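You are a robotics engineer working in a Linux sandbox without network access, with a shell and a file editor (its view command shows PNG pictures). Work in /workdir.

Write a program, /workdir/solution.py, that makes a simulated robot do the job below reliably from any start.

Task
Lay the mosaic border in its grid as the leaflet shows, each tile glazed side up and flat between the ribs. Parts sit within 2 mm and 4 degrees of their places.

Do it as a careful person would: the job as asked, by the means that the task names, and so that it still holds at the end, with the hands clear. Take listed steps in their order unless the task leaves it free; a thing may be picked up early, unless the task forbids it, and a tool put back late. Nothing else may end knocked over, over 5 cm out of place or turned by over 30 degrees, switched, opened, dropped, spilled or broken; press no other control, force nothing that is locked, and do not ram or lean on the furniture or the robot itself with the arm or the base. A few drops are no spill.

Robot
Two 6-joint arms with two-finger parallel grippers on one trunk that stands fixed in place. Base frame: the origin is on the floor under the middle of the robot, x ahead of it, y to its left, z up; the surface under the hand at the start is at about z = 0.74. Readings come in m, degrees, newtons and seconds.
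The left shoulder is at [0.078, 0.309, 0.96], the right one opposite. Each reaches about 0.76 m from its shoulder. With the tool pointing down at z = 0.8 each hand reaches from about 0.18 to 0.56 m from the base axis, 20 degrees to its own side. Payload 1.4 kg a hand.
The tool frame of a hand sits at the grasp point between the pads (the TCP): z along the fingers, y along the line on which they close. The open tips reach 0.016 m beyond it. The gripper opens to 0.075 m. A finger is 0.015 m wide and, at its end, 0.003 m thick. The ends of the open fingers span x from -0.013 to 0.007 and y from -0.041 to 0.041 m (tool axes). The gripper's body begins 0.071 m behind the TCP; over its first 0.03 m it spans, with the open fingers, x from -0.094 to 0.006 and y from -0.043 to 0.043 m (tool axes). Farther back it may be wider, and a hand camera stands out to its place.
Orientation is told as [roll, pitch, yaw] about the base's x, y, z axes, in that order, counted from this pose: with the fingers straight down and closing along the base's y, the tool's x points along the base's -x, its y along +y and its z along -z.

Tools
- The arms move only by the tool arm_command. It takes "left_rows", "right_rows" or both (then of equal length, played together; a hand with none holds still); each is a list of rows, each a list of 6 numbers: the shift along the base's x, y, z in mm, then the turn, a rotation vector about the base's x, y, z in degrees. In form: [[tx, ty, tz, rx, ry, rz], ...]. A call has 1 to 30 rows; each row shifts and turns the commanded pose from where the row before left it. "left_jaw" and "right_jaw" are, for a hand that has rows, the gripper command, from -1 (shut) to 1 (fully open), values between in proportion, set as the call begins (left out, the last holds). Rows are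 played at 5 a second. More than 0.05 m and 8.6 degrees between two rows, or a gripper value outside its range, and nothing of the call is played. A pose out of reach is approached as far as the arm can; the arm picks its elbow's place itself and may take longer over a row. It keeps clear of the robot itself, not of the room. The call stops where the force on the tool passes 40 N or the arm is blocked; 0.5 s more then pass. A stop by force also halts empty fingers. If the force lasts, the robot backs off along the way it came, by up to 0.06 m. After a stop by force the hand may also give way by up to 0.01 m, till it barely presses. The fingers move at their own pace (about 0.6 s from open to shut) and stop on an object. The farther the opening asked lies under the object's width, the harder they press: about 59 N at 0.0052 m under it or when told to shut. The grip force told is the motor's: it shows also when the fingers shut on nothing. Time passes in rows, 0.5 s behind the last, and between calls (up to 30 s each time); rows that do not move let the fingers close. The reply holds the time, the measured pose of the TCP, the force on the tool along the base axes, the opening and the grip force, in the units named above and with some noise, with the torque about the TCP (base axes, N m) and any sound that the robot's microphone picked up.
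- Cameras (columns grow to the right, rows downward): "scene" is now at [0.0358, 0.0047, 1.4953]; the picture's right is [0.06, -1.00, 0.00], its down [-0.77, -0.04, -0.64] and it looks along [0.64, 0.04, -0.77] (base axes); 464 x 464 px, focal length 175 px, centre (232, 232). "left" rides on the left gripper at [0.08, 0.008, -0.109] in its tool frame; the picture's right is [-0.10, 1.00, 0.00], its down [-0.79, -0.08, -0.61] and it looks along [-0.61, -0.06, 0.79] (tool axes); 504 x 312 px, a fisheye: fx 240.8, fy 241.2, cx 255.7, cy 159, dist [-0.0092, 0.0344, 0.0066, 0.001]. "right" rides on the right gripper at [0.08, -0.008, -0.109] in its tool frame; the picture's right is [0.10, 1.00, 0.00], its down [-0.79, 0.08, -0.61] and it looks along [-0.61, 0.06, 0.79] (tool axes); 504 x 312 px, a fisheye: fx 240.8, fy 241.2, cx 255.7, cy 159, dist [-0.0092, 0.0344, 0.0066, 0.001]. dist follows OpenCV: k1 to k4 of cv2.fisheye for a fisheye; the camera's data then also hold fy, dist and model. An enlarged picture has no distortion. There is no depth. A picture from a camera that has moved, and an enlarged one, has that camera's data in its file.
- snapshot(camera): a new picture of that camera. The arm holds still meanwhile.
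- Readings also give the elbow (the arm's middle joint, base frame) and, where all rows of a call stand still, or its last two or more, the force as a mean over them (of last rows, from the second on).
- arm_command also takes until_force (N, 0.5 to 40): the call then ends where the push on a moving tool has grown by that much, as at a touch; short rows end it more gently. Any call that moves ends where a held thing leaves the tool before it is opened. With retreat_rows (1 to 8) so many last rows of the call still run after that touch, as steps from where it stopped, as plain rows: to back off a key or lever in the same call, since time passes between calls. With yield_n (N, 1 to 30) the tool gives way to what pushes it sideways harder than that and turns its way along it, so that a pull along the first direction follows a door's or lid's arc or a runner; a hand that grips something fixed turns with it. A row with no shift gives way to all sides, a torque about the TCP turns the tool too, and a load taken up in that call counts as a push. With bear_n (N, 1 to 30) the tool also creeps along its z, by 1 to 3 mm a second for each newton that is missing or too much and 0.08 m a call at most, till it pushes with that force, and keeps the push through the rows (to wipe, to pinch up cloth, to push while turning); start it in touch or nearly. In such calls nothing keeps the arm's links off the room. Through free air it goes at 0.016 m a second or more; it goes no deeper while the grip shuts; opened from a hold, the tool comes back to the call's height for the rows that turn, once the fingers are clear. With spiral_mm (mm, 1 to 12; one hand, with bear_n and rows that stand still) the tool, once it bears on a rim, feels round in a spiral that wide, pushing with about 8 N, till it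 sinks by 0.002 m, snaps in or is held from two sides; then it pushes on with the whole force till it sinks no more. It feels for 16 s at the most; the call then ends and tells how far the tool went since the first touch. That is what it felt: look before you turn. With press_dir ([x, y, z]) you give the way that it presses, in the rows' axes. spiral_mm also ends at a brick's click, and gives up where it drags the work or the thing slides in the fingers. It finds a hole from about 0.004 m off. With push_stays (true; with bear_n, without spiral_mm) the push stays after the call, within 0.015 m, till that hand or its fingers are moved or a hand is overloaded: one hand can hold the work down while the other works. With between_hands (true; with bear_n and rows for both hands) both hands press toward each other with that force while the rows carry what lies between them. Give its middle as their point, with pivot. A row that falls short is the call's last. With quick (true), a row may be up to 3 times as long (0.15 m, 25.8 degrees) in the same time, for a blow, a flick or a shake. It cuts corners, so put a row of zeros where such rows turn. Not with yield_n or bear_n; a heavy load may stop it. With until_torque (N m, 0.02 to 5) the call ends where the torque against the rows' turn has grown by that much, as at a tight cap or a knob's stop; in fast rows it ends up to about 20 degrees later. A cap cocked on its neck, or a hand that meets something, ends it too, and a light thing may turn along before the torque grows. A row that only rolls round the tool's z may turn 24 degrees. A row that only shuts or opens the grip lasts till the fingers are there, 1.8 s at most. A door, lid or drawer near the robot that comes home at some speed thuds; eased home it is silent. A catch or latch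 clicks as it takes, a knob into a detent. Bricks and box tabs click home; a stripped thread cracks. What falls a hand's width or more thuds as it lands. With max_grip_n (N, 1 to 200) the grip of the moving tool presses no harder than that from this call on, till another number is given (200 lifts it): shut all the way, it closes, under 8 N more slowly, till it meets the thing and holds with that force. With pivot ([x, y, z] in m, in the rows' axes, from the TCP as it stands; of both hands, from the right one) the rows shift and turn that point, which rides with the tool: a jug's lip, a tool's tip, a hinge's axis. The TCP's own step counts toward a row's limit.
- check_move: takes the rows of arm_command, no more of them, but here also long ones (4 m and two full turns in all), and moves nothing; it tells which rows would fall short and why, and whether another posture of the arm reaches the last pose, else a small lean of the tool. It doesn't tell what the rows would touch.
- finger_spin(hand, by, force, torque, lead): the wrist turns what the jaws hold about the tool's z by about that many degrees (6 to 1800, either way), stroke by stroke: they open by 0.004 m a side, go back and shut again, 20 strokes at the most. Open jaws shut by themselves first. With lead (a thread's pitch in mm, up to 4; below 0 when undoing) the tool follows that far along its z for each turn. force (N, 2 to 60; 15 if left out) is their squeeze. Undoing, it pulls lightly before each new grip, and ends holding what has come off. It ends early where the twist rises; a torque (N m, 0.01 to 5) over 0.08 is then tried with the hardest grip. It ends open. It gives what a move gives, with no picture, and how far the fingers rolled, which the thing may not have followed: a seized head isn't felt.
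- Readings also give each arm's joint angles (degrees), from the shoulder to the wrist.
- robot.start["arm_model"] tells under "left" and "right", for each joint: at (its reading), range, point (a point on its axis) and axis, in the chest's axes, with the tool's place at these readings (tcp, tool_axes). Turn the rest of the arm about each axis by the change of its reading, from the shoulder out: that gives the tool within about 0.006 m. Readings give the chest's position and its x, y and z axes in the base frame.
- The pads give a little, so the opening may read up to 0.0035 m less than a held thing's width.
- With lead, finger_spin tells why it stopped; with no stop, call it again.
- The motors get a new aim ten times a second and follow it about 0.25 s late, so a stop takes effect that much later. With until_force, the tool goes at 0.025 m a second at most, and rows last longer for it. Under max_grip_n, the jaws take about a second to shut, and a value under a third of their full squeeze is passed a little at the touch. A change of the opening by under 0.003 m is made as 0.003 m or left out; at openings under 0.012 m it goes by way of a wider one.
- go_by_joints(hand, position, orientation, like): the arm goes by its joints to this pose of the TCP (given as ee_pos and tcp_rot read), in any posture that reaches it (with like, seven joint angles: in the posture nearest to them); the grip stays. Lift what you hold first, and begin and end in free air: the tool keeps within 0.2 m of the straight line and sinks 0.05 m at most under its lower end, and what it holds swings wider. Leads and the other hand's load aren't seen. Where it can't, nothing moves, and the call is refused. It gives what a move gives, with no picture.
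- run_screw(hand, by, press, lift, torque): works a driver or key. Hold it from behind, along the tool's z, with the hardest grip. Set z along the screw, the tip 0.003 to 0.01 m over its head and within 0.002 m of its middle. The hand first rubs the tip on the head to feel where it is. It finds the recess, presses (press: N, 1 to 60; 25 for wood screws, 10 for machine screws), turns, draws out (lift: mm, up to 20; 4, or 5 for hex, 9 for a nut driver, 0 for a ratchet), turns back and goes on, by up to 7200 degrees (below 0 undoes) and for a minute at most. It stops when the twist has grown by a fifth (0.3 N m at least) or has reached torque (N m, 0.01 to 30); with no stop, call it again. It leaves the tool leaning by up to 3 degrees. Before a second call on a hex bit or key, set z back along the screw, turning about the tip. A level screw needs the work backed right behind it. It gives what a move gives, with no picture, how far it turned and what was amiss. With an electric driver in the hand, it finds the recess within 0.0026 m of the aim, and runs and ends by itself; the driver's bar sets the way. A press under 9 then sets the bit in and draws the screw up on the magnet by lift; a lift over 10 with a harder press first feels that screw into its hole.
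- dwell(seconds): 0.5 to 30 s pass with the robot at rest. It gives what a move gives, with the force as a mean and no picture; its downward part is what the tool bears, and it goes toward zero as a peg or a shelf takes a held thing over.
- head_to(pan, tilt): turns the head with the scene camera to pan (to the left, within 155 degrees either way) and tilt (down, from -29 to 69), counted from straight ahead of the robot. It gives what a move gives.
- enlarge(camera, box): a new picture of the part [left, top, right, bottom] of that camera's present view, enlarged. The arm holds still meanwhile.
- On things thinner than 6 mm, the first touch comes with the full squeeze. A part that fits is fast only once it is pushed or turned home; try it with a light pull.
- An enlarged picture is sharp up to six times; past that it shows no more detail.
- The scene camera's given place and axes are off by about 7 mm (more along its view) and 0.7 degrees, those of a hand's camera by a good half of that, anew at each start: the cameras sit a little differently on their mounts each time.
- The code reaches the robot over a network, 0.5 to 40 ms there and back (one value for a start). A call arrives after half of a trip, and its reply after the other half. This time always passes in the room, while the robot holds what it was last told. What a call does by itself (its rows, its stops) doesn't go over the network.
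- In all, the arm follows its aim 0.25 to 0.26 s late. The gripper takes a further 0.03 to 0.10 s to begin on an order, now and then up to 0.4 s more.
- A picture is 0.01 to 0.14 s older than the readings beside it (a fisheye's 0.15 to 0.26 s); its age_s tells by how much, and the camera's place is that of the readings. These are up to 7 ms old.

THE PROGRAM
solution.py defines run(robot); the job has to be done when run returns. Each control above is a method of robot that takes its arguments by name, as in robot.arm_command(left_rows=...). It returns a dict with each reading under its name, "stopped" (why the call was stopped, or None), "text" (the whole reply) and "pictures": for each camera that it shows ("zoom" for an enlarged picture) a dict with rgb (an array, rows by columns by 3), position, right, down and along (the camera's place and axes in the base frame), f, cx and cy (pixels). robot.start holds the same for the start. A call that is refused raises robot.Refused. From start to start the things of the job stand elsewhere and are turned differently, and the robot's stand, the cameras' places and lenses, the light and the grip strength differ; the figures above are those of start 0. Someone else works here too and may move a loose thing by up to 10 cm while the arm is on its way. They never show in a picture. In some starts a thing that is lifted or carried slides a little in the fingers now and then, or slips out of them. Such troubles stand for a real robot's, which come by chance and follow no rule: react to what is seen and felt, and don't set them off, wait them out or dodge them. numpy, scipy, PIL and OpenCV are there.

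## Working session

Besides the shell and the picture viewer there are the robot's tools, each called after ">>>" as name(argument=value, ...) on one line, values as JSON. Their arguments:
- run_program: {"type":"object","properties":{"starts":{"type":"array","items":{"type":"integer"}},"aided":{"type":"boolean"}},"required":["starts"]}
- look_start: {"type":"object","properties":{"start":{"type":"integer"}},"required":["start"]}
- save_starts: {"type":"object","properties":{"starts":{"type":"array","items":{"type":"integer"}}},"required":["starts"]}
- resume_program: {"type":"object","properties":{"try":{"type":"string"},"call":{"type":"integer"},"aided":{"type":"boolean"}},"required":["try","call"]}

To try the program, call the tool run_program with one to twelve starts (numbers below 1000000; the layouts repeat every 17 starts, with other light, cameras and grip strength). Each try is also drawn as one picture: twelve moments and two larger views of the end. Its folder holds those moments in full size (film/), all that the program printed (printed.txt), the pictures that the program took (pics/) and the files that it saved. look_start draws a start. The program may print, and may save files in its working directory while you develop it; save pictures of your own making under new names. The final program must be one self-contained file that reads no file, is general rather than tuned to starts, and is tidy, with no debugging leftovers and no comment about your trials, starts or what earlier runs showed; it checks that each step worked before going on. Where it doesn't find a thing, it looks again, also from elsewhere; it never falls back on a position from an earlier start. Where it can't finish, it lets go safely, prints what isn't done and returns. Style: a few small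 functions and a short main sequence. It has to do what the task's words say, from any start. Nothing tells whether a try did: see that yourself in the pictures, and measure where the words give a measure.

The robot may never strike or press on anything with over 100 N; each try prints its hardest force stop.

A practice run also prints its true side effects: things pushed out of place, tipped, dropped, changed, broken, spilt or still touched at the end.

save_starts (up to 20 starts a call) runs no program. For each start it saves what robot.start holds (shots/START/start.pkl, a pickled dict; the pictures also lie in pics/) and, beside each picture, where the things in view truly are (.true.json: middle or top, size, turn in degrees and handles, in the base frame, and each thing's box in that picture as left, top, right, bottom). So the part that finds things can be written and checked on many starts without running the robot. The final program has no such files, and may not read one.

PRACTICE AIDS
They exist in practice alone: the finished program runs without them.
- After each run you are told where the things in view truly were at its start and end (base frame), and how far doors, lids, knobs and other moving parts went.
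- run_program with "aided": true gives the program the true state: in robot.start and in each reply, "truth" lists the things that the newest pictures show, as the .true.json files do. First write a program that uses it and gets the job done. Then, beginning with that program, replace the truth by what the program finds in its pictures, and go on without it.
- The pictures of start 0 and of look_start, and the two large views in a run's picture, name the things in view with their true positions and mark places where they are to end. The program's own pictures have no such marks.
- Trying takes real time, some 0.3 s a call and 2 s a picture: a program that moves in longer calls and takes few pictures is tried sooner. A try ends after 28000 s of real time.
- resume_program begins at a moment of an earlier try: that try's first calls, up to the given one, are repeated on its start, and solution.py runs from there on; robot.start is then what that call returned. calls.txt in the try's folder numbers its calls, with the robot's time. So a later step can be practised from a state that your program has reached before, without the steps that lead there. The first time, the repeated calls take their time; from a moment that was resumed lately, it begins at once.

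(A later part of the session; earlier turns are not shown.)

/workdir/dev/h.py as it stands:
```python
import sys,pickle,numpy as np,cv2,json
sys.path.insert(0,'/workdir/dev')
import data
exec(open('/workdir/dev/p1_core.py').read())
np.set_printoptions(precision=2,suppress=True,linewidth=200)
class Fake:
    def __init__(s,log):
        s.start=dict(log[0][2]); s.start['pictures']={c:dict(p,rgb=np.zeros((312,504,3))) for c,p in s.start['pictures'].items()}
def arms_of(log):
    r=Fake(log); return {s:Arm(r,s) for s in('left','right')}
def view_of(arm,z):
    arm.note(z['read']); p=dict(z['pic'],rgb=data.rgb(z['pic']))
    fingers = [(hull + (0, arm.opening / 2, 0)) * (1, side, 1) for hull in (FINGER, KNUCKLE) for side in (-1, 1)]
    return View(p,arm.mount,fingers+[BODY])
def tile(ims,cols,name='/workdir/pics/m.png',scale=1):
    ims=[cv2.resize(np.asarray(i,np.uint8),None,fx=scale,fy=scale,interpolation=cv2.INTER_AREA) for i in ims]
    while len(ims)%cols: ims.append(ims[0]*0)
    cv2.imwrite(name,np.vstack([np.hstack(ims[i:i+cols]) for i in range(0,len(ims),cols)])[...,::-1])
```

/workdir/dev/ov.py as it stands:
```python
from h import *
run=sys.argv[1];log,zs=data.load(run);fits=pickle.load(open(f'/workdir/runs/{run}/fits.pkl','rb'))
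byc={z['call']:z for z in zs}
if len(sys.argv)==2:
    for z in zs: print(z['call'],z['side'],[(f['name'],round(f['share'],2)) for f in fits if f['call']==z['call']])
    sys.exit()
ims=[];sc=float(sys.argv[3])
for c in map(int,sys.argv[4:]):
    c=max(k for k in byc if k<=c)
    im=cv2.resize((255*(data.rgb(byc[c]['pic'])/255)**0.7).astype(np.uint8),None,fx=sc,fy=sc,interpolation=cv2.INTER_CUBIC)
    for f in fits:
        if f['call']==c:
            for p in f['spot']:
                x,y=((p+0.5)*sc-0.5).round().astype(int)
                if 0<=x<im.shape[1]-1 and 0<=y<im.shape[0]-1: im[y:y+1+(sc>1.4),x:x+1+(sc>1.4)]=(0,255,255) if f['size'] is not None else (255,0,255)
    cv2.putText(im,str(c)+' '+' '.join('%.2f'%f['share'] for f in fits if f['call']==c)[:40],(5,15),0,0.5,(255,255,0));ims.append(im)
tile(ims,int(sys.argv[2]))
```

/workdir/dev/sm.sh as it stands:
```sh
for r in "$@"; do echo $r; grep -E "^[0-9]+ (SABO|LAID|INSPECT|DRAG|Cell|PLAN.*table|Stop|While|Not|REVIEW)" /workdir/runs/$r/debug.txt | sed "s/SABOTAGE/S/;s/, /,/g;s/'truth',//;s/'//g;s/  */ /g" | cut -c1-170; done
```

>>> run_program(starts=[200,201,202,203,204,205], aided=true)

```text
start 200: the program ran to its end; ended at 1105 s after 686 calls; force stops 0; side effects: none; picture: runs/025_start200/film.png
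truly, at the start (base frame, m): mosaic grid middle [0.46, 0.03, 0.756], turned -90.0 degrees; square mosaic tile middle [0.495, -0.208, 0.754], turned -104.0 degrees; narrow mosaic tile middle [0.421, 0.334, 0.754], turned -92.0 degrees; square mosaic tile middle [0.589, -0.274, 0.754], turned -91.0 degrees; narrow mosaic tile middle [0.505, 0.252, 0.754], turned -86.0 degrees; square mosaic tile middle [0.587, -0.07, 0.754], turned -87.0 degrees; narrow mosaic tile middle [0.421, -0.274, 0.754], turned -87.0 degrees; square mosaic tile middle [0.505, -0.274, 0.754], turned -91.0 degrees; narrow mosaic tile middle [0.589, 0.252, 0.754], turned -90.0 degrees; square mosaic tile middle [0.505, 0.334, 0.754], turned -89.0 degrees; square mosaic tile middle [0.587, 0.13, 0.754], turned -94.0 degrees; narrow mosaic tile middle [0.421, -0.192, 0.754], turned -90.0 degrees; square mosaic tile middle [0.421, 0.252, 0.754], turned -92.0 degrees; narrow mosaic tile middle [0.587, 0.03, 0.754], turned -87.0 degrees; square mosaic tile middle [0.589, 0.334, 0.754], turned -93.0 degrees; square mosaic tile middle [0.589, -0.192, 0.754], turned -89.0 degrees
truly, at the end (base frame, m): mosaic grid middle [0.46, 0.03, 0.756], turned -90.0 degrees; square mosaic tile middle [0.438, 0.03, 0.764], turned -90.0 degrees; narrow mosaic tile middle [0.489, 0.119, 0.764], turned -90.0 degrees; square mosaic tile middle [0.437, 0.157, 0.764], turned -90.0 degrees; narrow mosaic tile middle [0.488, 0.042, 0.764], turned -90.0 degrees; square mosaic tile middle [0.489, 0.005, 0.764], turned -90.0 degrees; narrow mosaic tile middle [0.489, -0.034, 0.764], turned -90.0 degrees; square mosaic tile middle [0.489, -0.072, 0.764], turned -90.0 degrees; narrow mosaic tile middle [0.488, -0.11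, 0.764], turned -90.0 degrees; square mosaic tile middle [0.489, 0.081, 0.764], turned -90.0 degrees; square mosaic tile middle [0.438, 0.106, 0.764], turned -90.0 degrees; narrow mosaic tile middle [0.437, 0.068, 0.764], turned -90.0 degrees; square mosaic tile middle [0.489, 0.157, 0.764], turned -90.0 degrees; narrow mosaic tile middle [0.438, -0.008, 0.764], turned -90.0 degrees; square mosaic tile middle [0.438, -0.047, 0.764], turned -90.0 degrees; square mosaic tile middle [0.438, -0.097, 0.764], turned -90.0 degrees
LEAFLET True
TILES 14 Counter({('square', 'yellow'): 1})
The border is laid.

start 201: the program ran to its end; ended at 2572 s after 1369 calls; force stops 0; side effects: none; picture: runs/025_start201/film.png
truly, at the start (base frame, m): mosaic grid middle [0.46, 0.08, 0.756], turned -90.0 degrees; square mosaic tile middle [0.515, -0.151, 0.754], turned 151.0 degrees; narrow mosaic tile middle [0.415, 0.402, 0.754], turned 81.0 degrees; square mosaic tile middle [0.601, -0.206, 0.754], turned 93.0 degrees; narrow mosaic tile middle [0.513, 0.32, 0.754], turned -144.0 degrees; square mosaic tile middle [0.588, -0.004, 0.754], turned -100.0 degrees; narrow mosaic tile middle [0.421, -0.224, 0.754], turned -87.0 degrees; square mosaic tile middle [0.505, -0.224, 0.754], turned -91.0 degrees; narrow mosaic tile middle [0.589, 0.302, 0.754], turned -90.0 degrees; square mosaic tile middle [0.505, 0.384, 0.754], turned -89.0 degrees; square mosaic tile middle [0.587, 0.18, 0.754], turned -94.0 degrees; narrow mosaic tile middle [0.421, -0.142, 0.754], turned -90.0 degrees; square mosaic tile middle [0.421, 0.302, 0.754], turned -92.0 degrees; narrow mosaic tile middle [0.587, 0.08, 0.754], turned -87.0 degrees; square mosaic tile middle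 [0.6, 0.397, 0.754], turned 62.0 degrees; square mosaic tile middle [0.589, -0.142, 0.754], turned -89.0 degrees
truly, at the end (base frame, m): mosaic grid middle [0.46, 0.08, 0.756], turned -90.0 degrees; square mosaic tile middle [0.438, 0.08, 0.764], turned 180.0 degrees; narrow mosaic tile middle [0.489, 0.169, 0.764], turned 90.0 degrees; square mosaic tile middle [0.438, 0.208, 0.764], turned 90.0 degrees; narrow mosaic tile middle [0.488, 0.093, 0.764], turned -90.0 degrees; square mosaic tile middle [0.588, -0.004, 0.754], turned -100.0 degrees; narrow mosaic tile middle [0.489, 0.017, 0.764], turned -89.0 degrees; square mosaic tile middle [0.489, -0.021, 0.764], turned -90.0 degrees; narrow mosaic tile middle [0.489, -0.06, 0.764], turned -90.0 degrees; square mosaic tile middle [0.489, 0.131, 0.764], turned -89.0 degrees; square mosaic tile middle [0.438, 0.157, 0.764], turned -90.0 degrees; narrow mosaic tile middle [0.437, 0.118, 0.764], turned -90.0 degrees; square mosaic tile middle [0.488, 0.208, 0.764], turned -90.0 degrees; narrow mosaic tile middle [0.437, 0.042, 0.764], turned -90.0 degrees; square mosaic tile middle [0.488, 0.055, 0.764], turned 90.0 degrees; square mosaic tile middle [0.438, -0.047, 0.764], turned -90.0 degrees
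LEAFLET True
TILES 15 Counter({('square', 'red'): 1})
Not done: cells [14], counted from the back left.

start 202: the program ran to its end; ended at 1870 s after 1151 calls; force stops 0; side effects: none; picture: runs/025_start202/film.png
truly, at the start (base frame, m): mosaic grid middle [0.46, -0.07, 0.756], turned -90.0 degrees; square mosaic tile middle [0.505, -0.292, 0.754], turned -89.0 degrees; narrow mosaic tile middle [0.421, 0.234, 0.754], turned -92.0 degrees; square mosaic tile middle [0.589, -0.374, 0.754], turned -91.0 degrees; narrow mosaic tile middle [0.51, 0.171, 0.754], turned -114.0 degrees; square mosaic tile middle [0.587, -0.17, 0.754], turned -87.0 degrees; narrow mosaic tile middle [0.441, -0.381, 0.754], turned -163.0 degrees; square mosaic tile middle [0.505, -0.374, 0.754], turned -91.0 degrees; narrow mosaic tile middle [0.589, 0.152, 0.754], turned -90.0 degrees; square mosaic tile middle [0.505, 0.234, 0.754], turned -89.0 degrees; square mosaic tile middle [0.573, 0.019, 0.754], turned 61.0 degrees; narrow mosaic tile middle [0.421, -0.292, 0.754], turned -90.0 degrees; square mosaic tile middle [0.421, 0.152, 0.754], turned -92.0 degrees; narrow mosaic tile middle [0.581, -0.055, 0.754], turned 32.0 degrees; square mosaic tile middle [0.589, 0.234, 0.754], turned -93.0 degrees; square mosaic tile middle [0.589, -0.292, 0.754], turned -89.0 degrees
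truly, at the end (base frame, m): mosaic grid middle [0.459, -0.07, 0.756], turned -90.0 degrees; square mosaic tile middle [0.436, -0.071, 0.764], turned -90.0 degrees; narrow mosaic tile middle [0.487, 0.02, 0.764], turned 90.0 degrees; square mosaic tile middle [0.436, 0.058, 0.764], turned -90.0 degrees; narrow mosaic tile middle [0.487, -0.057, 0.764], turned -90.0 degrees; square mosaic tile middle [0.487, -0.096, 0.764], turned -90.0 degrees; narrow mosaic tile middle [0.487, -0.133, 0.764], turned -89.0 degrees; square mosaic tile middle [0.488, -0.172, 0.764], turned -90.0 degrees; narrow mosaic tile middle [0.488, -0.21, 0.764], turned -89.0 degrees; square mosaic tile middle [0.487, -0.019, 0.764], turned -90.0 degrees; square mosaic tile middle [0.436, 0.006, 0.764], turned 90.0 degrees; narrow mosaic tile middle [0.436, -0.031, 0.764], turned -90.0 degrees; square mosaic tile middle [0.487, 0.058, 0.764], turned -90.0 degrees; narrow mosaic tile middle [0.436, -0.108, 0.764], turned -90.0 degrees; square mosaic tile middle [0.436, -0.147, 0.764], turned -90.0 degrees; square mosaic tile middle [0.437, -0.198, 0.764], turned -89.0 degrees
LEAFLET True
TILES 15 Counter()
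The border is laid.

start 203: the program ran to its end; ended at 963 s after 591 calls; force stops 0; side effects: none; picture: runs/025_start203/film.png
truly, at the start (base frame, m): mosaic grid middle [0.462, 0.024, 0.756], turned -88.0 degrees; square mosaic tile middle [0.514, -0.196, 0.754], turned -87.0 degrees; narrow mosaic tile middle [0.413, 0.327, 0.754], turned -90.0 degrees; square mosaic tile middle [0.601, -0.276, 0.754], turned -89.0 degrees; narrow mosaic tile middle [0.495, 0.264, 0.754], turned 19.0 degrees; square mosaic tile middle [0.592, -0.072, 0.754], turned -85.0 degrees; narrow mosaic tile middle [0.433, -0.281, 0.754], turned -85.0 degrees; square mosaic tile middle [0.517, -0.278, 0.754], turned -89.0 degrees; narrow mosaic tile middle [0.579, 0.26, 0.754], turned 8.0 degrees; square mosaic tile middle [0.497, 0.329, 0.754], turned -87.0 degrees; square mosaic tile middle [0.586, 0.128, 0.754], turned -92.0 degrees; narrow mosaic tile middle [0.449, -0.191, 0.754], turned 122.0 degrees; square mosaic tile middle [0.416, 0.245, 0.754], turned -90.0 degrees; narrow mosaic tile middle [0.589, 0.028, 0.754], turned -85.0 degrees; square mosaic tile middle [0.59, 0.348, 0.754], turned -87.0 degrees; square mosaic tile middle [0.598, -0.194, 0.754], turned -87.0 degrees
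truly, at the end (base frame, m): mosaic grid middle [0.462, 0.025, 0.756], turned -88.0 degrees; square mosaic tile middle [0.44, 0.024, 0.764], turned -88.0 degrees; narrow mosaic tile middle [0.487, 0.114, 0.764], turned -88.0 degrees; square mosaic tile middle [0.436, 0.151, 0.764], turned -88.0 degrees; narrow mosaic tile middle [0.491, 0.038, 0.764], turned 92.0 degrees; square mosaic tile middle [0.492, 0.0, 0.764], turned -88.0 degrees; narrow mosaic tile middle [0.493, -0.039, 0.764], turned -88.0 degrees; square mosaic tile middle [0.494, -0.077, 0.764], turned -88.0 degrees; narrow mosaic tile middle [0.496, -0.115, 0.764], turned -88.0 degrees; square mosaic tile middle [0.489, 0.076, 0.764], turned -88.0 degrees; square mosaic tile middle [0.438, 0.1, 0.764], turned -88.0 degrees; narrow mosaic tile middle [0.438, 0.062, 0.764], turned 92.0 degrees; square mosaic tile middle [0.486, 0.153, 0.764], turned -88.0 degrees; narrow mosaic tile middle [0.441, -0.015, 0.764], turned -88.0 degrees; square mosaic tile middle [0.443, -0.052, 0.764], turned -89.0 degrees; square mosaic tile middle [0.444, -0.104, 0.764], turned -88.0 degrees
LEAFLET True
TILES 15 Counter()
The border is laid.

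start 204: the program ran to its end; ended at 951 s after 590 calls; force stops 0; side effects: none; picture: runs/025_start204/film.png
truly, at the start (base frame, m): mosaic grid middle [0.46, -0.02, 0.756], turned -90.0 degrees; square mosaic tile middle [0.505, -0.242, 0.754], turned -89.0 degrees; narrow mosaic tile middle [0.421, 0.284, 0.754], turned -92.0 degrees; square mosaic tile middle [0.598, -0.317, 0.754], turned -50.0 degrees; narrow mosaic tile middle [0.505, 0.202, 0.754], turned -86.0 degrees; square mosaic tile middle [0.587, -0.12, 0.754], turned -87.0 degrees; narrow mosaic tile middle [0.421, -0.324, 0.754], turned -87.0 degrees; square mosaic tile middle [0.505, -0.324, 0.754], turned -91.0 degrees; narrow mosaic tile middle [0.589, 0.202, 0.754], turned -90.0 degrees; square mosaic tile middle [0.505, 0.284, 0.754], turned -89.0 degrees; square mosaic tile middle [0.569, 0.089, 0.754], turned 17.0 degrees; narrow mosaic tile middle [0.437, -0.24, 0.754], turned -75.0 degrees; square mosaic tile middle [0.421, 0.202, 0.754], turned -92.0 degrees; narrow mosaic tile middle [0.587, -0.02, 0.754], turned -87.0 degrees; square mosaic tile middle [0.589, 0.284, 0.754], turned -93.0 degrees; square mosaic tile middle [0.589, -0.242, 0.754], turned -89.0 degrees
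truly, at the end (base frame, m): mosaic grid middle [0.46, -0.02, 0.756], turned -90.0 degrees; square mosaic tile middle [0.438, -0.02, 0.764], turned -90.0 degrees; narrow mosaic tile middle [0.489, 0.069, 0.764], turned -90.0 degrees; square mosaic tile middle [0.437, 0.107, 0.764], turned -90.0 degrees; narrow mosaic tile middle [0.489, -0.007, 0.764], turned -90.0 degrees; square mosaic tile middle [0.489, -0.046, 0.764], turned -90.0 degrees; narrow mosaic tile middle [0.489, -0.084, 0.764], turned -90.0 degrees; square mosaic tile middle [0.488, -0.122, 0.764], turned -90.0 degrees; narrow mosaic tile middle [0.489, -0.16, 0.764], turned -90.0 degrees; square mosaic tile middle [0.489, 0.031, 0.764], turned -90.0 degrees; square mosaic tile middle [0.438, 0.057, 0.764], turned 0.0 degrees; narrow mosaic tile middle [0.438, 0.018, 0.764], turned -90.0 degrees; square mosaic tile middle [0.489, 0.108, 0.764], turned 179.0 degrees; narrow mosaic tile middle [0.438, -0.058, 0.764], turned -91.0 degrees; square mosaic tile middle [0.438, -0.096, 0.764], turned -90.0 degrees; square mosaic tile middle [0.437, -0.147, 0.764], turned -90.0 degrees
LEAFLET True
TILES 15 Counter()
The border is laid.

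start 205: the program ran to its end; ended at 902 s after 563 calls; force stops 0; side effects: none; picture: runs/025_start205/film.png
truly, at the start (base frame, m): mosaic grid middle [0.46, -0.02, 0.756], turned -90.0 degrees; square mosaic tile middle [0.505, -0.242, 0.754], turned -89.0 degrees; narrow mosaic tile middle [0.439, 0.266, 0.754], turned -165.0 degrees; square mosaic tile middle [0.589, -0.324, 0.754], turned -91.0 degrees; narrow mosaic tile middle [0.505, 0.202, 0.754], turned -86.0 degrees; square mosaic tile middle [0.587, -0.12, 0.754], turned -87.0 degrees; narrow mosaic tile middle [0.421, -0.324, 0.754], turned -87.0 degrees; square mosaic tile middle [0.505, -0.324, 0.754], turned -91.0 degrees; narrow mosaic tile middle [0.589, 0.202, 0.754], turned -90.0 degrees; square mosaic tile middle [0.507, 0.27, 0.754], turned -39.0 degrees; square mosaic tile middle [0.587, 0.08, 0.754], turned -94.0 degrees; narrow mosaic tile middle [0.421, -0.242, 0.754], turned -90.0 degrees; square mosaic tile middle [0.435, 0.186, 0.754], turned 173.0 degrees; narrow mosaic tile middle [0.587, -0.02, 0.754], turned -87.0 degrees; square mosaic tile middle [0.589, 0.284, 0.754], turned -93.0 degrees; square mosaic tile middle [0.582, -0.254, 0.754], turned 70.0 degrees
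truly, at the end (base frame, m): mosaic grid middle [0.46, -0.02, 0.756], turned -90.0 degrees; square mosaic tile middle [0.438, -0.02, 0.764], turned -90.0 degrees; narrow mosaic tile middle [0.488, 0.069, 0.764], turned -90.0 degrees; square mosaic tile middle [0.438, 0.108, 0.764], turned -90.0 degrees; narrow mosaic tile middle [0.488, -0.007, 0.764], turned -90.0 degrees; square mosaic tile middle [0.489, -0.045, 0.764], turned -90.0 degrees; narrow mosaic tile middle [0.489, -0.083, 0.764], turned -90.0 degrees; square mosaic tile middle [0.489, -0.122, 0.764], turned -90.0 degrees; narrow mosaic tile middle [0.489, -0.16, 0.764], turned -90.0 degrees; square mosaic tile middle [0.489, 0.031, 0.764], turned 1.0 degrees; square mosaic tile middle [0.438, 0.057, 0.764], turned -90.0 degrees; narrow mosaic tile middle [0.438, 0.018, 0.764], turned -90.0 degrees; square mosaic tile middle [0.489, 0.108, 0.764], turned -180.0 degrees; narrow mosaic tile middle [0.438, -0.057, 0.764], turned -90.0 degrees; square mosaic tile middle [0.437, -0.096, 0.764], turned -90.0 degrees; square mosaic tile middle [0.437, -0.147, 0.764], turned 90.0 degrees
LEAFLET True
TILES 15 Counter()
The border is laid.
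```

```bash
cd /workdir; bash dev/sm.sh 025_start200 025_start201 025_start202 025_start203 025_start204 025_start205| grep -v "LAID.*(0,0)" | cut -c1-160; grep " scan" runs/025_start201/debug.txt | cut -c1-100
```

```text
025_start200
53 INSPECT (square,yellow) [ 486.1 -211.33 751.87 -1.27 -0.17 -15.9 ] [0.78] 0.96 False ([0.495,-0.208,0.754],-104.0,0)
253 PLAN 7 (narrow,green) table left [586.1 247.48 749.01 -0.27 -20. -1.55] -5.0
305 PLAN 8 (square,green) table right [ 573.77 -282.55 747.89 -0.26 -15. -2. ] -5.0
408 Cell 11: a tile is not in its cell
416 INSPECT (narrow,red) [435.34 65.26 769.11 -1.41 1.04 -1.61] [0.7] 0.98 True ([0.437,0.068,0.764],-90.0,0)
416 PLAN 10 (narrow,red) table left [429.4 65.48 771.22 -1.49 -4.98 -1.54] 2.0
423 Cell 11: the fingers missed a tile
431 INSPECT (narrow,red) [435.58 64.87 768.99 -0.55 0.96 -1.51] [0.92] 0.92 True ([0.437,0.068,0.764],-90.0,0)
431 PLAN 10 (narrow,red) table left [429.62 65.05 771.09 -0.63 -4.99 -1.48] 2.0
438 Cell 11: the fingers missed a tile
446 INSPECT (narrow,red) [435.83 65.48 768.96 -0.77 0.87 -1.45] [0.89] 0.99 True ([0.437,0.068,0.764],-90.0,0)
446 PLAN 10 (narrow,red) table left [429.86 65.66 771.05 -0.85 -4.99 -1.41] 2.0
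453 Cell 11: the fingers missed a tile
461 INSPECT (narrow,red) [435.77 65.34 769.14 -0.79 0.85 -1.43] [0.9] 0.94 True ([0.437,0.068,0.764],-90.0,0)
461 PLAN 10 (narrow,red) table left [429.8 65.51 771.23 -0.86 -4.99 -1.39] 2.0
468 Cell 11: the fingers missed a tile
476 INSPECT (narrow,red) [435.61 64.88 769.2 -0.46 1.15 -1.04] [0.72] 0.97 True ([0.437,0.068,0.764],-89.0,0)
476 PLAN 10 (narrow,red) table left [429.7 65. 771.32 -0.52 -5. -1.02] 2.0
483 Cell 11: the fingers missed a tile
491 INSPECT (narrow,red) [435.47 65.42 768.58 -0.52 0.97 -1.62] [0.9] 0.89 True ([0.437,0.069,0.764],-90.0,0)
491 PLAN 10 (narrow,red) table left [429.52 65.61 770.68 -0.6 -4.99 -1.59] 2.0
498 Cell 11: the fingers missed a tile
506 INSPECT (narrow,red) [435.75 64.94 768.89 -1.01 0.9 -1.63] [0.87] 0.89 True ([0.437,0.068,0.764],-90.0,0)
506 PLAN 10 (narrow,red) table left [429.78 65.15 770.98 -1.09 -4.98 -1.58] 2.0
513 Cell 11: the fingers missed a tile
521 INSPECT (narrow,red) [435.8 64.68 768.46 -1.07 0.54 -1.27] [0.71] 0.99 True ([0.437,0.068,0.764],-89.0,0)
556 PLAN 12 (narrow,black) table left [583.98 25.07 748.68 0.53 -35. 1.68] -5.0
025_start201
109 INSPECT (square,red) [575.3 -8.47 761.46 -0.31 13. -12.45] [0.5] 0.21 True ([0.588,-0.004,0.754],-100.0,0)
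129 INSPECT (square,red) [576.93 400.57 767.97 -18.15 5.3 48.13] [0.26] 0.0 True ([0.6,0.397,0.754],62.0,0)
158 INSPECT (square,red) [565.83 -11.03 758.83 0.07 11.26 -5.28] [0.2] 0.03 True ([0.588,-0.004,0.754],-100.0,0)
203 INSPECT (square,red) [575.5 -10.26 760.8 0.66 11.97 -10.7 ] [0.47] 0.18 True ([0.588,-0.004,0.754],-100.0,0)
215 INSPECT (square,red) [574.38 -10.04 761.67 1.25 12.51 -10. ] [0.44] 0.19 True ([0.588,-0.004,0.754],-100.0,0)
331 Cell 4: a tile is not where it was
345 INSPECT (narrow,brown) [430.25 378.3 754.47 1.76 0.02 -55.31] [0.94] 0.86 False ([0.436,0.379,0.754],-145.0,0)
355 INSPECT (square,red) [573.65 -9.79 761.24 -2.23 12.67 -10.22] [0.23] 0.18 True ([0.588,-0.004,0.754],-100.0,0)
371 INSPECT (square,red) [577.7 399.01 764.98 -19.6 -4.86 45.27] [0.15] 0.0 True ([0.6,0.397,0.754],62.0,0)
459 INSPECT (square,red) [ 560.7 -8.12 766.45 -4.37 3.83 -101.29] [0.5] 0.15 True ([0.588,-0.004,0.754],-100.0,0)
479 INSPECT (square,red) [574.08 -10.51 761.91 1.79 12.24 -9.36] [0.41] 0.18 True ([0.588,-0.004,0.754],-100.0,0)
500 INSPECT (square,red) [572.27 -11.24 760.48 15.86 10.93 81.51] [0.3] 0.13 True ([0.588,-0.004,0.754],-100.0,0)
689 PLAN 8 (square,green) table right [ 582.71 -211.95 748.49 0.47 -20. 2.66] -5.0
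939 INSPECT (square,red) [560.48 -6.49 766.51 3.85 4.07 78.62] [0.53] 0.15 True ([0.588,-0.004,0.754],-100.0,0)
1036 INSPECT (square,red) [ 565.91 -12.66 763.27 -5.93 -2.04 -100. ] [0.33] 0.16 True ([0.588,-0.004,0.754],-100.0,0)
1075 INSPECT (square,red) [569.13 -9.36 758.11 -2.48 6.7 -9.4 ] [0.37] 0.08 True ([0.588,-0.004,0.754],-100.0,0)
1088 INSPECT (square,red) [571.57 -11.57 761.12 15.07 12.23 78.98] [0.18] 0.13 True ([0.588,-0.004,0.754],-100.0,0)
1260 INSPECT (square,red) [ 575.21 -10.78 756.15 -0.41 0.97 -100.03] [0.67] 0.14 True ([0.588,-0.004,0.754],-100.0,0)
1322 INSPECT (square,red) [555.97 -12.42 767.02 1.57 2.96 -8.18] [0.5] 0.13 True ([0.588,-0.004,0.754],-100.0,0)
1334 INSPECT (square,red) [559.07 -7.22 766.6 4.6 2.96 80.27] [0.59] 0.13 True ([0.588,-0.004,0.754],-100.0,0)
1351 INSPECT (square,red) [561.25 -15.11 765.22 -0.83 4.31 -9.01] [0.44] 0.13 True ([0.588,-0.004,0.754],-100.0,0)
1369 Not done: cells [14],counted from the back left.
025_start202
120 Cell 2: the left hand did not come to rest where it should
169 Cell 2: stopped in row 8 (left hand): the arm was blocked; the commanded pose is now the measured one
177 INSPECT (narrow,red) [503.63 -8.89 770.38 -0.46 6.09 -0.86] [0.74] 0.98 True ([0.488,0.019,0.764],-91.0,0)
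177 PLAN 1 (narrow,red) table left [499.39 -8.83 770.84 -0.58 -10. -0.79] 0.0
184 Cell 2: the fingers missed a tile
192 INSPECT (narrow,red) [503.64 -8.34 769.78 -0.43 5.89 -0.92] [0.73] 0.89 True ([0.488,0.019,0.764],-91.0,0)
192 PLAN 1 (narrow,red) table left [499.46 -8.26 771.22 -0.55 -10. -0.85] 1.0
201 Cell 2: the fingers missed a tile
209 INSPECT (narrow,red) [503.6 -8.94 769.92 -0.46 5.94 -1.01] [0.73] 1.0 True ([0.488,0.019,0.764],-91.0,0)
209 PLAN 1 (narrow,red) table left [499.44 -8.85 771.36 -0.6 -10. -0.94] 1.0
216 Cell 2: the fingers missed a tile
224 INSPECT (narrow,red) [503.25 -9.24 769.65 -0.11 5.91 -1.03] [0.76] 0.91 True ([0.488,0.019,0.764],-91.0,0)
224 PLAN 1 (narrow,red) table left [499.08 -9.16 771.09 -0.25 -10. -1. ] 1.0
231 Cell 2: the fingers missed a tile
239 INSPECT (narrow,red) [503.86 -8.54 769.2 -0.92 5.53 -0.82] [0.76] 0.97 True ([0.488,0.019,0.764],-91.0,0)
239 PLAN 1 (narrow,red) table left [499.71 -8.45 771.61 -1.02 -9.99 -0.68] 2.0
246 Cell 2: the fingers missed a tile
254 INSPECT (narrow,red) [503.76 -9. 769.75 -0.69 5.87 -0.79] [0.76] 0.94 True ([0.488,0.019,0.764],-91.0,0)
254 PLAN 1 (narrow,red) table left [499.58 -8.92 771.19 -0.79 -9.99 -0.69] 1.0
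265 Cell 2: the fingers missed a tile
273 INSPECT (narrow,red) [503.93 -8.91 769.46 -0.9 5.62 -0.84] [0.76] 0.98 True ([0.488,0.019,0.764],-91.0,0)
273 PLAN 1 (narrow,red) table left [499.7 -8.83 770.88 -1.01 -9.99 -0.71] 1.0
282 Cell 2: the fingers missed a tile
290 INSPECT (narrow,red) [504.01 -8.93 769.46 -0.39 5.44 -1.01] [0.76] 0.96 True ([0.488,0.019,0.764],-91.0,0)
290 PLAN 1 (narrow,red) table left [499.75 -8.85 770.87 -0.52 -10. -0.95] 1.0
297 Cell 2: the fingers missed a tile
305 INSPECT (narrow,red) [505.24 -9.15 767.28 -0.26 4.29 -0.49] [0.83] 0.94 True ([0.488,0.019,0.764],-90.0,0)
305 PLAN 1 (narrow,red) table left [505.35 -4.65 768.26 -15.15 -8.36 -89.33] 1.0
316 Cell 2: the fingers missed a tile
324 INSPECT (narrow,red) [503.39 -10.72 767.1 -3.77 0.48 -4.91] [0.6] 0.92 True ([0.485,0.016,0.767],-95.0,15)
324 PLAN 1 (narrow,red) table left [503.89 -4.88 765.71 -8.52 -7.33 -94.62] -1.0
377 Cell 2: the left hand did not come to rest where it should
458 Cell 3: the grid is not where it was
469 INSPECT (square,green) [504.66 -46.57 765.89 0.63 2.71 0.7 ] [0.77] 0.87 True ([0.487,-0.019,0.764],-89.0,0)
469 PLAN 2 (square,green) table left [504.66 -43.09 766.93 -17.65 -13.66 -87.81] 1.0
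513 Cell 3: the grid is not where it was
526 INSPECT (square,green) [505.18 -46.81 764.65 0.05 2. -0.08] [0.84] 0.9 True ([0.487,-0.019,0.764],0.0,0)
526 PLAN 2 (square,green) table right [505.24 -50.42 766.65 17.22 -14.13 88.56] 2.0
583 Cell 3: the left hand did not come to rest where it should
614 Cell 3: a pose is out of the left arms reach
617 Cell 3: stopped in row 11 (left hand): the arm was blocked; the commanded pose is now the measured one
668 LAID 2 (-1,0) 0.0 0.45 ([0.487,-0.019,0.764],-90.0,0)
680 DRAG [ 4. 0. -0.] [ 3.71 2.4 -1.43] [ 2.37 2.11 -10.61]
811 PLAN 7 (narrow,green) table left [604.1 127.6 748.53 -0.07 -20. -0.38] -5.0
1010 PLAN 12 (narrow,black) table right [597.24 -84.13 748.62 8.29 -29.23 30.92] -5.0
1060 PLAN 13 (square,red) table left [604.14 209.49 748.41 -0.51 -14.99 -3.84] -5.0
025_start203
273 PLAN 7 (narrow,green) table left [568.99 270.15 748.21 1.18 -19.98 6.69] -5.0
321 PLAN 8 (square,green) table right [ 581.78 -273.4 749.27 0.13 -15. 0.96] -5.0
467 PLAN 12 (narrow,black) table left [580.95 36.47 748.68 1.4 -39.98 3.85] -5.0
025_start204
54 Cell 1: a tile is not where it was
62 INSPECT (square,yellow) [435.7 236.14 753.02 0.91 0.13 88.18] [0.72] 0.97 False ([0.434,0.24,0.754],-91.0,0)
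277 PLAN 7 (narrow,green) table left [586.18 200.61 748.59 -0.04 -20. -0.24] -5.0
448 PLAN 12 (narrow,black) table right [587.99 -22.21 748.62 0.21 -35. 0.66] -5.0
539 Cell 15: the tile slid in the fingers
025_start205
60 Cell 1: stopped in row 6 (left hand): the held thing left the tool; the commanded pose is now the measured one
68 INSPECT (square,yellow) [431.67 201.3 753.09 0.06 0.19 83.3 ] [0.68] 0.97 False ([0.434,0.186,0.754],174.0,0)
185 Cell 5: a tile is not where it was
192 INSPECT (square,red) [ 564.86 -164.52 752.84 0. 0.29 -9.67] [0.92] 0.93 False ([0.569,-0.18,0.754],-99.0,0)
274 PLAN 7 (narrow,green) table left [578.6 219.36 748.92 -0.07 -20. -0.39] -5.0
446 PLAN 12 (narrow,black) table right [583.29 -7.43 748.99 0.62 -30. 2.3 ] -5.0
33    scan ('square', 'yellow') [414.29 302.48 754.27  -2.4 ] 1.5 0.81
33    scan ('narrow', 'brown') [506.18 319.38 753.5  124.65] 0.88 0.86
33    scan ('narrow', 'red') [410.01 402.49 754.12 170.15] 0.71 0.53
33    scan ('narrow', 'red') [587.3  380.53 753.43 163.95] 0.55 0.18
33    scan ('narrow', 'green') [579.69 300.97 754.13  -0.86] 0.47 0.83
33    scan ('narrow', 'green') [499.48 370.45 753.75   0.88] 0.32 0.63
35    scan ('narrow', 'brown') [507.06 316.93 753.96 124.54] 0.96 0.81
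35    scan ('square', 'green') [500.45 380.65 754.1    0.37] 0.72 0.9
35    scan ('square', 'brown') [577.65 177.56 753.47  -3.97] 0.63 0.63
35    scan ('narrow', 'green') [582.02 297.97 754.    -0.92] 0.54 0.94
37    scan ('narrow', 'green') [582.39 298.45 753.84  -0.7 ] 0.59 0.9
37    scan ('square', 'red') [595.84 392.55 753.38  60.33] 0.45 0.8
39    scan ('square', 'brown') [579.97 175.28 753.46  -4.16] 0.76 0.83
39    scan ('narrow', 'black') [578.23  76.78 753.98   4.12] 0.53 0.6
41    scan ('square', 'yellow') [ 579.29 -148.28  754.96    1.09] 0.65 0.8
41    scan ('narrow', 'red') [566.17  -7.51 754.82  80.01] 0.38 0.57
44    scan ('square', 'yellow') [ 500.33 -158.12  753.87   60.17] 1.45 0.47
44    scan ('square', 'yellow') [ 572.9  -149.55  753.9     0.8 ] 0.97 0.41
44    scan ('square', 'green') [ 585.84 -212.78  753.6     2.34] 0.36 0.51
44    scan ('narrow', 'black') [ 502.72 -230.47  753.71   88.48] 0.28 0.39
46    scan ('square', 'red') [573.28 -12.23 754.04  79.76] 1.09 0.38
46    scan ('square', 'yellow') [ 572.94 -147.92  754.2     0.88] 0.97 0.45
46    scan ('square', 'black') [ 490.86 -228.85  752.42   -1.56] 0.63 0.6
46    scan ('narrow', 'brown') [602.12   0.88 754.07  11.15] 0.47 0.05
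46    scan ('square', 'green') [ 586.3  -211.78  753.49    2.69] 0.38 0.68
46    scan ('narrow', 'yellow') [ 433.62 -228.39  753.95  172.28] 0.32 0.1
48    scan ('narrow', 'yellow') [ 407.02 -227.    753.78    2.01] 1.47 0.49
48    scan ('narrow', 'red') [ 409.07 -145.12  753.62   -0.07] 1.07 0.72
48    scan ('square', 'yellow') [ 575.61 -146.62  753.28    0.84] 0.76 0.6
```

```bash
cd /workdir/dev; python3 ov.py 025_start201 4 0.6 41 46 109 158 203 459 1260 129; grep -E "^(4[6-9]|1[01][0-9]) " ../runs/025_start201/debug.txt | grep glimpse | cut -c1-120 | head -20
```

```text
100    glimpse ('square', 'green') [ 585.07 -215.03   -0.68] 0.51 0.0
105    glimpse ('narrow', 'red') [563.51  -8.76  83.32] 0.39 0.0
105    glimpse ('narrow', 'black') [578.47  73.07  -0.68] 0.27 0.0
107    glimpse ('square', 'brown') [578.68 175.08  -0.68] 0.75 0.0
107    glimpse ('narrow', 'black') [579.5   75.06  -0.68] 0.52 0.0
107    glimpse ('narrow', 'green') [582.08 293.05  -0.68] 0.37 0.0
107    glimpse ('narrow', 'red') [580.67   5.04 167.32] 0.33 0.2857142857142857
111    glimpse ('square', 'yellow') [415.16 301.02  -0.68] 1.53 0.0
111    glimpse ('narrow', 'brown') [509.34 315.91 125.32] 0.83 0.0
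111    glimpse ('narrow', 'red') [412.32 399.06 167.32] 0.7 0.0
113    glimpse ('square', 'yellow') [416.16 301.01  -0.68] 1.59 0.0
113    glimpse ('narrow', 'brown') [508.36 317.92 125.32] 0.89 0.0
113    glimpse ('narrow', 'red') [413.32 399.05 167.32] 0.68 0.0
113    glimpse ('narrow', 'green') [580.15 299.07  -0.68] 0.41 0.0
115    glimpse ('square', 'yellow') [416.18 303.01  -0.68] 1.4 0.0
115    glimpse ('narrow', 'brown') [504.39 319.97 113.32] 0.5 0.0
117    glimpse ('square', 'brown') [579.68 175.07  -0.68] 0.72 0.0
117    glimpse ('narrow', 'black') [580.5   75.05  -0.68] 0.51 0.0
119    glimpse ('narrow', 'brown') [509.34 315.91 125.32] 0.93 0.0
119    glimpse ('square', 'green') [504.12 381.97  -0.68] 0.69 0.0
```

View /workdir/pics/m.png

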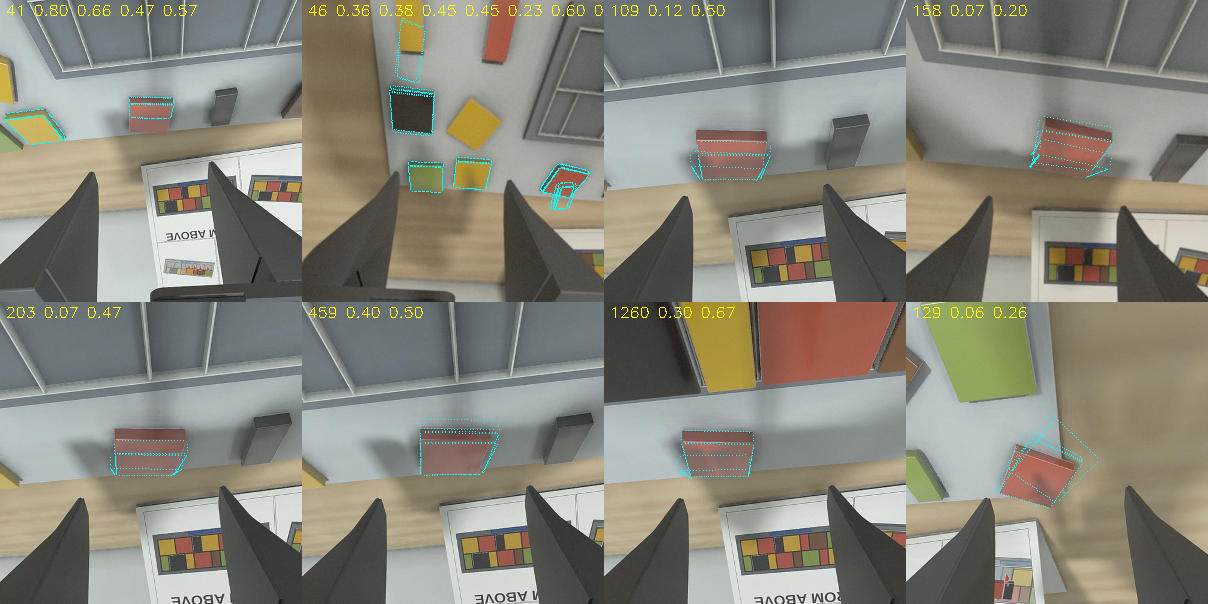

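```bash
cd /workdir/dev; awk '$1>=395 && $1<=408' ../runs/025_start200/debug.txt | cut -c1-140; grep -h LAID ../runs/025_start20[0-5]/debug.txt | awk '{printf "%s:%s/%s ", $3,$6,$7} $3==14{print ""}'; awk '$1<=170' ../runs/025_start202/debug.txt | grep -v "scan\|touch" | cut -c1-140;  python3 ov.py 025_start200 2 1.0 407 408 521 526
```

```text
396    held [ 0.16 -0.26 -0.18 -0.14  1.1   0.08] 0.74 0.34
396    grid [-3.08 -5.57 -2.09 -0.27  0.02  0.08] 0.64
396    steer 0 [-2.41 -2.61 -4.79 -0.68  0.55 -0.12]
398    held [-0.7   0.12  0.04 -0.09 -0.22  0.11] 0.48 0.47
398    grid [-2.84 -6.23 -2.82 -0.13 -0.08  0.16] 0.66
398    steer 0 [ 1.65  1.27  4.24 -0.07 -0.17 -0.24]
400    held [ 0.32 -0.04 -0.33 -0.1   0.96  0.11] 0.64 0.33
400    grid [-3.51 -6.47 -2.78 -0.1  -0.08  0.16] 0.56
400    steer 0 [ 0.86  0.55 -1.19  0.02  0.06  0.04]
402    held [ 0.39  0.06 -0.4  -0.05  0.88  0.08] 0.64 0.32
402    grid [-3.86 -6.81 -2.75 -0.13 -0.09  0.16] 0.56
402    steer 0 [ 0.03  0.66 -0.25  0.04 -0.04  0.05]
407    grid [ 3.81  3.67  3.61  0.36 -0.07 -0.09] 0.63
408 LAID 10 (0, 0) 0.34 0.27 ('truth', [0.437, 0.068, 0.764], -90.0, 0)
408 Cell 11: a tile is not in its cell
0:0.93/0.58 1:0.91/0.84 2:0.8/0.47 3:0.83/0.75 4:0.96/0.51 5:0.82/0.54 6:0.81/0.44 7:0.78/0.39 8:0.74/0.52 9:0.95/0.54 10:0.34/0.27 10:0.94/0.56 11:0.92/0.51 12:0.92/0.6 13:0.99/0.56 14:0.91/0.44 
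0:0.84/0.5 1:0.77/0.8 2:0.8/0.41 3:0.89/0.65 4:0.87/0.54 5:0.57/0.6 6:0.84/0.5 7:0.73/0.51 8:0.97/0.48 9:0.89/0.5 10:0.86/0.53 11:0.92/0.46 12:0.95/0.53 14:0.86/0.52 
0:0.85/0.45 1:0.95/0.58 2:0.0/0.45 2:0.79/0.52 3:0.85/0.47 4:0.85/0.57 5:0.91/0.56 6:0.91/0.47 7:0.86/0.57 8:0.91/0.54 9:0.88/0.41 10:0.9/0.53 11:0.9/0.55 12:0.89/0.54 13:0.91/0.57 14:0.92/0.52 
0:0.78/0.49 1:0.91/0.78 2:0.8/0.4 3:0.9/0.66 4:0.74/0.56 5:0.93/0.53 6:0.81/0.49 7:0.83/0.5 8:0.82/0.49 9:0.86/0.5 10:0.91/0.54 11:0.95/0.52 12:0.89/0.57 13:0.96/0.48 14:0.96/0.48 
0:0.67/0.49 1:0.93/0.56 2:0.9/0.42 3:0.93/0.56 4:0.81/0.56 5:0.85/0.51 6:0.87/0.49 7:0.81/0.51 8:0.92/0.49 9:0.9/0.49 10:0.86/0.54 11:0.89/0.45 12:0.89/0.51 13:0.9/0.49 14:0.91/0.48 
0:0.7/0.49 1:0.69/0.68 2:0.78/0.45 3:0.83/0.66 4:0.74/0.53 5:0.91/0.54 6:0.87/0.53 7:0.92/0.58 8:0.97/0.52 9:0.96/0.49 10:0.9/0.54 11:0.93/0.48 12:0.96/0.58 13:0.82/0.51 14:0.98/0.52 
6 left [ 5.83 -0.26 -8.75  0.19 -0.   -0.  ] 0.32380839284809326
8    found grid [480.31 -97.48 781.98  -2.58  -6.59  -0.21] 0.86
10    grid [ 1.68 -2.03  2.74  0.1   0.09 -0.04] 0.89
12    grid [ 2.14  0.88 -0.27  0.35  0.07 -0.22] 0.75
14    grid [ 1.98  0.55  1.3  -0.04  0.1   0.23] 0.81
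20 right [ 4.53  1.35 -5.49  0.12 -0.   -0.56] 0.37785418910135604
22    found grid [465.9  -55.91 765.51   2.07  -1.16   0.38] 0.83
24    grid [5.86 3.11 3.51 0.65 0.63 0.03] 0.93
26    grid [ 0.56 -0.89  1.16 -0.15  0.28  0.18] 0.73
28    grid [ 0.82  0.11  1.79  0.22  0.15 -0.03] 0.8
31 LEAFLET True
50 TILES 15 Counter()
50 PLAN 0 ('square', 'yellow') direct left [431.56 126.6  748.78  -0.09  -5.    -2.05]
55    tile [-0.28 -2.19 -1.17  0.01  0.13 -0.22] 0.68 tips 24.5 yellow
55    steer 20 [ 1.37 -2.02 -1.48  0.12 -0.06 -0.16]
57    tile [-0.37  0.08 -1.11 -0.03  0.17 -0.16] 0.47 tips 3.1 yellow
57    steer 0 [ 0.22 -0.07 -0.06  0.06  0.19 -0.31]
60    width 47.0 height -13.2
61    tile [ 0.29 -0.09 -0.    0.    0.   -0.29] 0.54 tips 0.0 yellow
65    held [ 0.25 -0.29 -0.06 -0.6   0.38 -0.2 ] 0.61 0.3
65    grid [-0.24  2.2   0.57 -0.06  0.22  0.22] 0.9
65    steer 10 [ 2.12 -2.11 -2.63  0.28 -0.52 -0.01]
67    held [ 0.27 -0.35 -0.03 -0.18  0.56 -0.09] 0.62 0.33
67    grid [-0.15  1.98  0.54 -0.02  0.15  0.1 ] 0.88
67    steer 0 [-0.28 -1.34  1.05  0.09  0.06 -0.16]
69    held [ 0.18 -0.12  0.1  -0.25  0.6   0.02] 0.59 0.23
69    grid [-0.04  2.1   0.96 -0.05  0.21  0.14] 0.89
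69    steer 0 [-0.14  1.01 -0.37 -0.3   0.29  0.08]
71    held [ 0.19 -0.24  0.08 -0.41  0.66 -0.23] 0.69 0.25
71    grid [ 0.06  2.22  0.87 -0.05  0.16  0.18] 0.89
71    steer 0 [ 0.28  0.7  -1.63  0.12 -0.05  0.06]
73    held [ 0.27 -0.38 -0.03 -0.25  0.5  -0.08] 0.61 0.37
73    grid [-0.15  2.22  0.85 -0.04  0.2   0.15] 0.86
73    steer 0 [ 0.12  1.   -0.28  0.01 -0.2   0.07]
75    held [ 0.4   0.07 -0.2  -0.48  0.3  -0.23] 0.58 0.2
75    grid [-0.4   1.88  0.83  0.03  0.26  0.18] 0.92
75    steer 0 [-0.86 -0.24  1.2  -0.05  0.04 -0.04]
77    held [ 0.62  0.21 -0.59 -0.37 -0.08 -0.03] 0.58 0.25
77    grid [-0.12  1.93  0.7  -0.01  0.25  0.16] 0.92
77    steer 0 [ 0.53  0.03 -0.56 -0.04  0.06 -0.12]
82    grid [ 2.54  0.34  0.76 -0.16  0.24  0.06] 0.7
83 LAID 0 (0, 0) 0.85 0.45 ('truth', [0.489, 0.058, 0.764], -90.0, 0)
83 PLAN 1 ('narrow', 'red') direct left [432.19 208.82 749.07  -0.09  -5.    -2.13]
88    tile [-1.3  -1.08 -1.29 -0.01  0.09 -0.52] 0.71 tips 25.6 red
88    steer 20 [ 0.5  -0.96 -2.58  0.32  0.37 -0.32]
90    tile [-0.17  0.05 -1.53 -0.    0.12 -0.02] 0.52 tips 3.1 red
90    steer 0 [-0.64 -0.32 -0.1   0.25 -0.09 -0.07]
93    width 21.5 height -13.0
94    tile [-0.07 -0.15 -0.   -0.    0.    0.09] 0.44 tips 0.0 red
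98    held [ 0.29 -0.24  0.    0.1  -0.12 -0.04] 0.59 0.26
98    grid [-3.03  4.26  0.12  0.14  0.08  0.24] 0.83
98    steer 10 [ 4.26 -3.78 -1.95  0.08 -0.13 -0.13]
100    held [ 0.36  0.09 -0.17  0.02  0.33 -0.13] 0.6 0.18
100    grid [-4.26  4.92 -0.13  0.18  0.17  0.17] 0.81
100    steer 0 [ 2.73 -1.69  1.79 -0.17 -0.31 -0.08]
102    held [ 0.33  0.44 -0.08 -0.08  0.24 -0.08] 0.71 0.48
102    grid [-5.02  5.8  -0.87  0.14  0.26  0.21] 0.78
102    steer 0 [ 0.26 -0.91  1.11 -0.11  0.09  0.2 ]
104    held [ 0.34  0.48 -0.12  0.04  0.29 -0.05] 0.71 0.52
104    grid [-5.81  5.98 -1.01  0.14  0.21  0.19] 0.81
104    steer 0 [ 1.48 -0.94  1.15 -0.32 -0.16  0.08]
106    held [-0.09  0.12  0.6   0.    0.23 -0.12] 0.81 0.27
106    grid [-5.65  6.08 -0.19  0.19  0.17  0.21] 0.79
106    steer 0 [-1.06 -1.51 -3.53  0.22  0.08 -0.17]
108    held [-1.26  0.29  0.77 -0.16 -1.06  0.04] 0.48 0.57
108    grid [-5.58  5.3  -1.13  0.23  0.26  0.11] 0.81
108    steer 0 [ 1.78 -0.55  4.78 -0.12 -0.3  -0.03]
110    held [ 0.24  0.45  0.17 -0.04 -0.13 -0.02] 0.6 0.48
110    grid [-5.36  5.72 -0.49  0.12  0.15  0.15] 0.77
110    steer 0 [-0.43  0.36 -2.14  0.17  0.31 -0.02]
112    held [ 0.31 -0.15 -0.05  0.01  0.16  0.08] 0.62 0.23
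112    grid [-6.18  6.44 -0.87  0.12  0.16  0.23] 0.78
112    steer 0 [ 0.98  0.34 -0.29 -0.11  0.    0.05]
114    held [ 0.22  0.52  0.17 -0.18 -0.02  0.06] 0.67 0.55
114    grid [-5.42  5.87 -0.12  0.11  0.12  0.18] 0.77
114    steer 0 [-1.74  0.45 -1.04  0.29  0.44 -0.03]
116    held [ 0.36 -0.04 -0.12 -0.04 -0.13  0.08] 0.63 0.22
116    grid [-6.23  6.42 -0.19  0.08  0.17  0.24] 0.81
116    steer 0 [ 0.68 -1.07 -2.43 -0.06 -0.12 -0.07]
118    held [ 0.28 -0.16 -0.01  0.07  0.3   0.01] 0.58 0.24
118    grid [-7.12  6.78 -0.61  0.14  0.13  0.12] 0.81
118    steer 0 [ 1.54 -0.18  0.21 -0.25 -0.17 -0.06]
120    held [-0.6  -0.01  0.38  0.21 -0.5  -0.35] 0.47 0.28
120    grid [-6.45  5.89 -1.41  0.22  0.26  0.1 ] 0.78
120    steer 0 [ 1.02 -0.46  5.66 -0.09 -0.31  0.18]
120 Cell 2: the left hand did not come to rest where it should
128    table -21.5
129 PLAN 1 ('narrow', 'red') direct left [345.37  66.82 740.    -0.01  -5.    -0.23]
134    tile [ 0.6  -4.77 -0.86  0.    0.08  0.17] 0.71 tips 26.0 red
134    steer 20 [ 4.04 -5.92 -3.04  0.04  0.06  0.21]
136    tile [ 0.17 -0.1  -0.87  0.01  0.08  0.04] 0.79 tips 21.7 red
136    steer 20 [-0.49  0.45  1.28  0.1   0.08  0.16]
138    tile [-0.37 -0.09 -0.56 -0.03  0.05 -0.36] 0.59 tips 3.6 red
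138    steer 0 [-1.21  0.2  -0.55 -0.05 -0.04 -0.41]
141    width 21.5 height -21.4
142    tile [ 0.02 -0.15 -0.    0.    0.   -0.15] 0.71 tips -0.0 red
146    held [ 0.32 -0.31 -0.18 -0.04 -0.19  0.15] 0.58 0.29
146    grid [-3.76  4.23  0.26  0.28  0.22  0.14] 0.82
146    steer 10 [ 5.18 -5.04 -1.19 -0.24 -0.16 -0.27]
148    held [ 0.27 -0.21  0.02  0.05 -0.43  0.05] 0.55 0.25
148    grid [-5.49  5.24 -0.85  0.17  0.18  0.18] 0.85
148    steer 10 [ 2.61 -0.84  2.16  0.01 -0.22  0.19]
150    held [ 0.29 -0.03 -0.1  -0.09  0.3   0.02] 0.53 0.18
150    grid [-4.23  5.07 -0.84  0.12  0.21  0.12] 0.81
150    steer 0 [ 0.91 -1.13  1.28  0.12 -0.05 -0.02]
152    held [ 0.28 -0.23  0.01  0.09 -0.43  0.09] 0.6 0.26
152    grid [-5.64  5.37 -0.42  0.14  0.19  0.17] 0.78
152    steer 0 [-1.11  0.32 -3.12  0.29  0.28 -0.13]
154    held [ 0.28 -0.09 -0.06 -0.12 -0.17  0.18] 0.56 0.21
154    grid [-6.29  5.88  0.02  0.11  0.14  0.15] 0.78
154    steer 0 [-1.2  -0.62 -1.42  0.14  0.12 -0.05]
156    held [-1.42  0.18  0.66 -0.15 -1.31  0.  ] 0.49 0.76
156    grid [-5.08  5.39 -0.68  0.19  0.16  0.2 ] 0.81
156    steer 0 [ 3.13 -1.21  1.76 -0.33 -0.5   0.01]
158    held [ 0.31 -0.01 -0.17 -0.2   0.02  0.26] 0.6 0.16
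158    grid [-6.87  6.73 -1.14  0.2   0.25  0.19] 0.81
158    steer 0 [ 0.09 -0.79  1.09 -0.24  0.    0.06]
160    held [-0.14  0.14  0.25 -0.14  0.09 -0.02] 0.6 0.13
160    grid [-5.94  6.02 -1.24  0.22  0.28  0.17] 0.78
160    steer 0 [ 1.2  -0.11  2.62 -0.07 -0.22 -0.02]
162    held [ 0.24 -0.26 -0.01  0.13 -0.43 -0.08] 0.6 0.24
162    grid [-7.43  6.46 -0.48  0.12  0.12  0.15] 0.78
162    steer 0 [-1.21  2.12 -3.77  0.4   0.44 -0.02]
164    held [ 0.33  0.05 -0.16 -0.06  0.14  0.02] 0.56 0.17
164    grid [-8.08  7.04 -0.99  0.2   0.19  0.13] 0.81
164    steer 0 [ 0.38 -1.58  1.29 -0.14 -0.24 -0.09]
166    held [ 0.35 -0.01 -0.23 -0.16 -0.09  0.16] 0.55 0.15
166    grid [-5.85  6.32 -1.2   0.18  0.25  0.21] 0.82
166    steer 0 [ 0.98 -0.98  1.53 -0.24 -0.19 -0.07]
169 Cell 2: stopped in row 8 (left hand): the arm was blocked; the commanded pose is now the measured one
```

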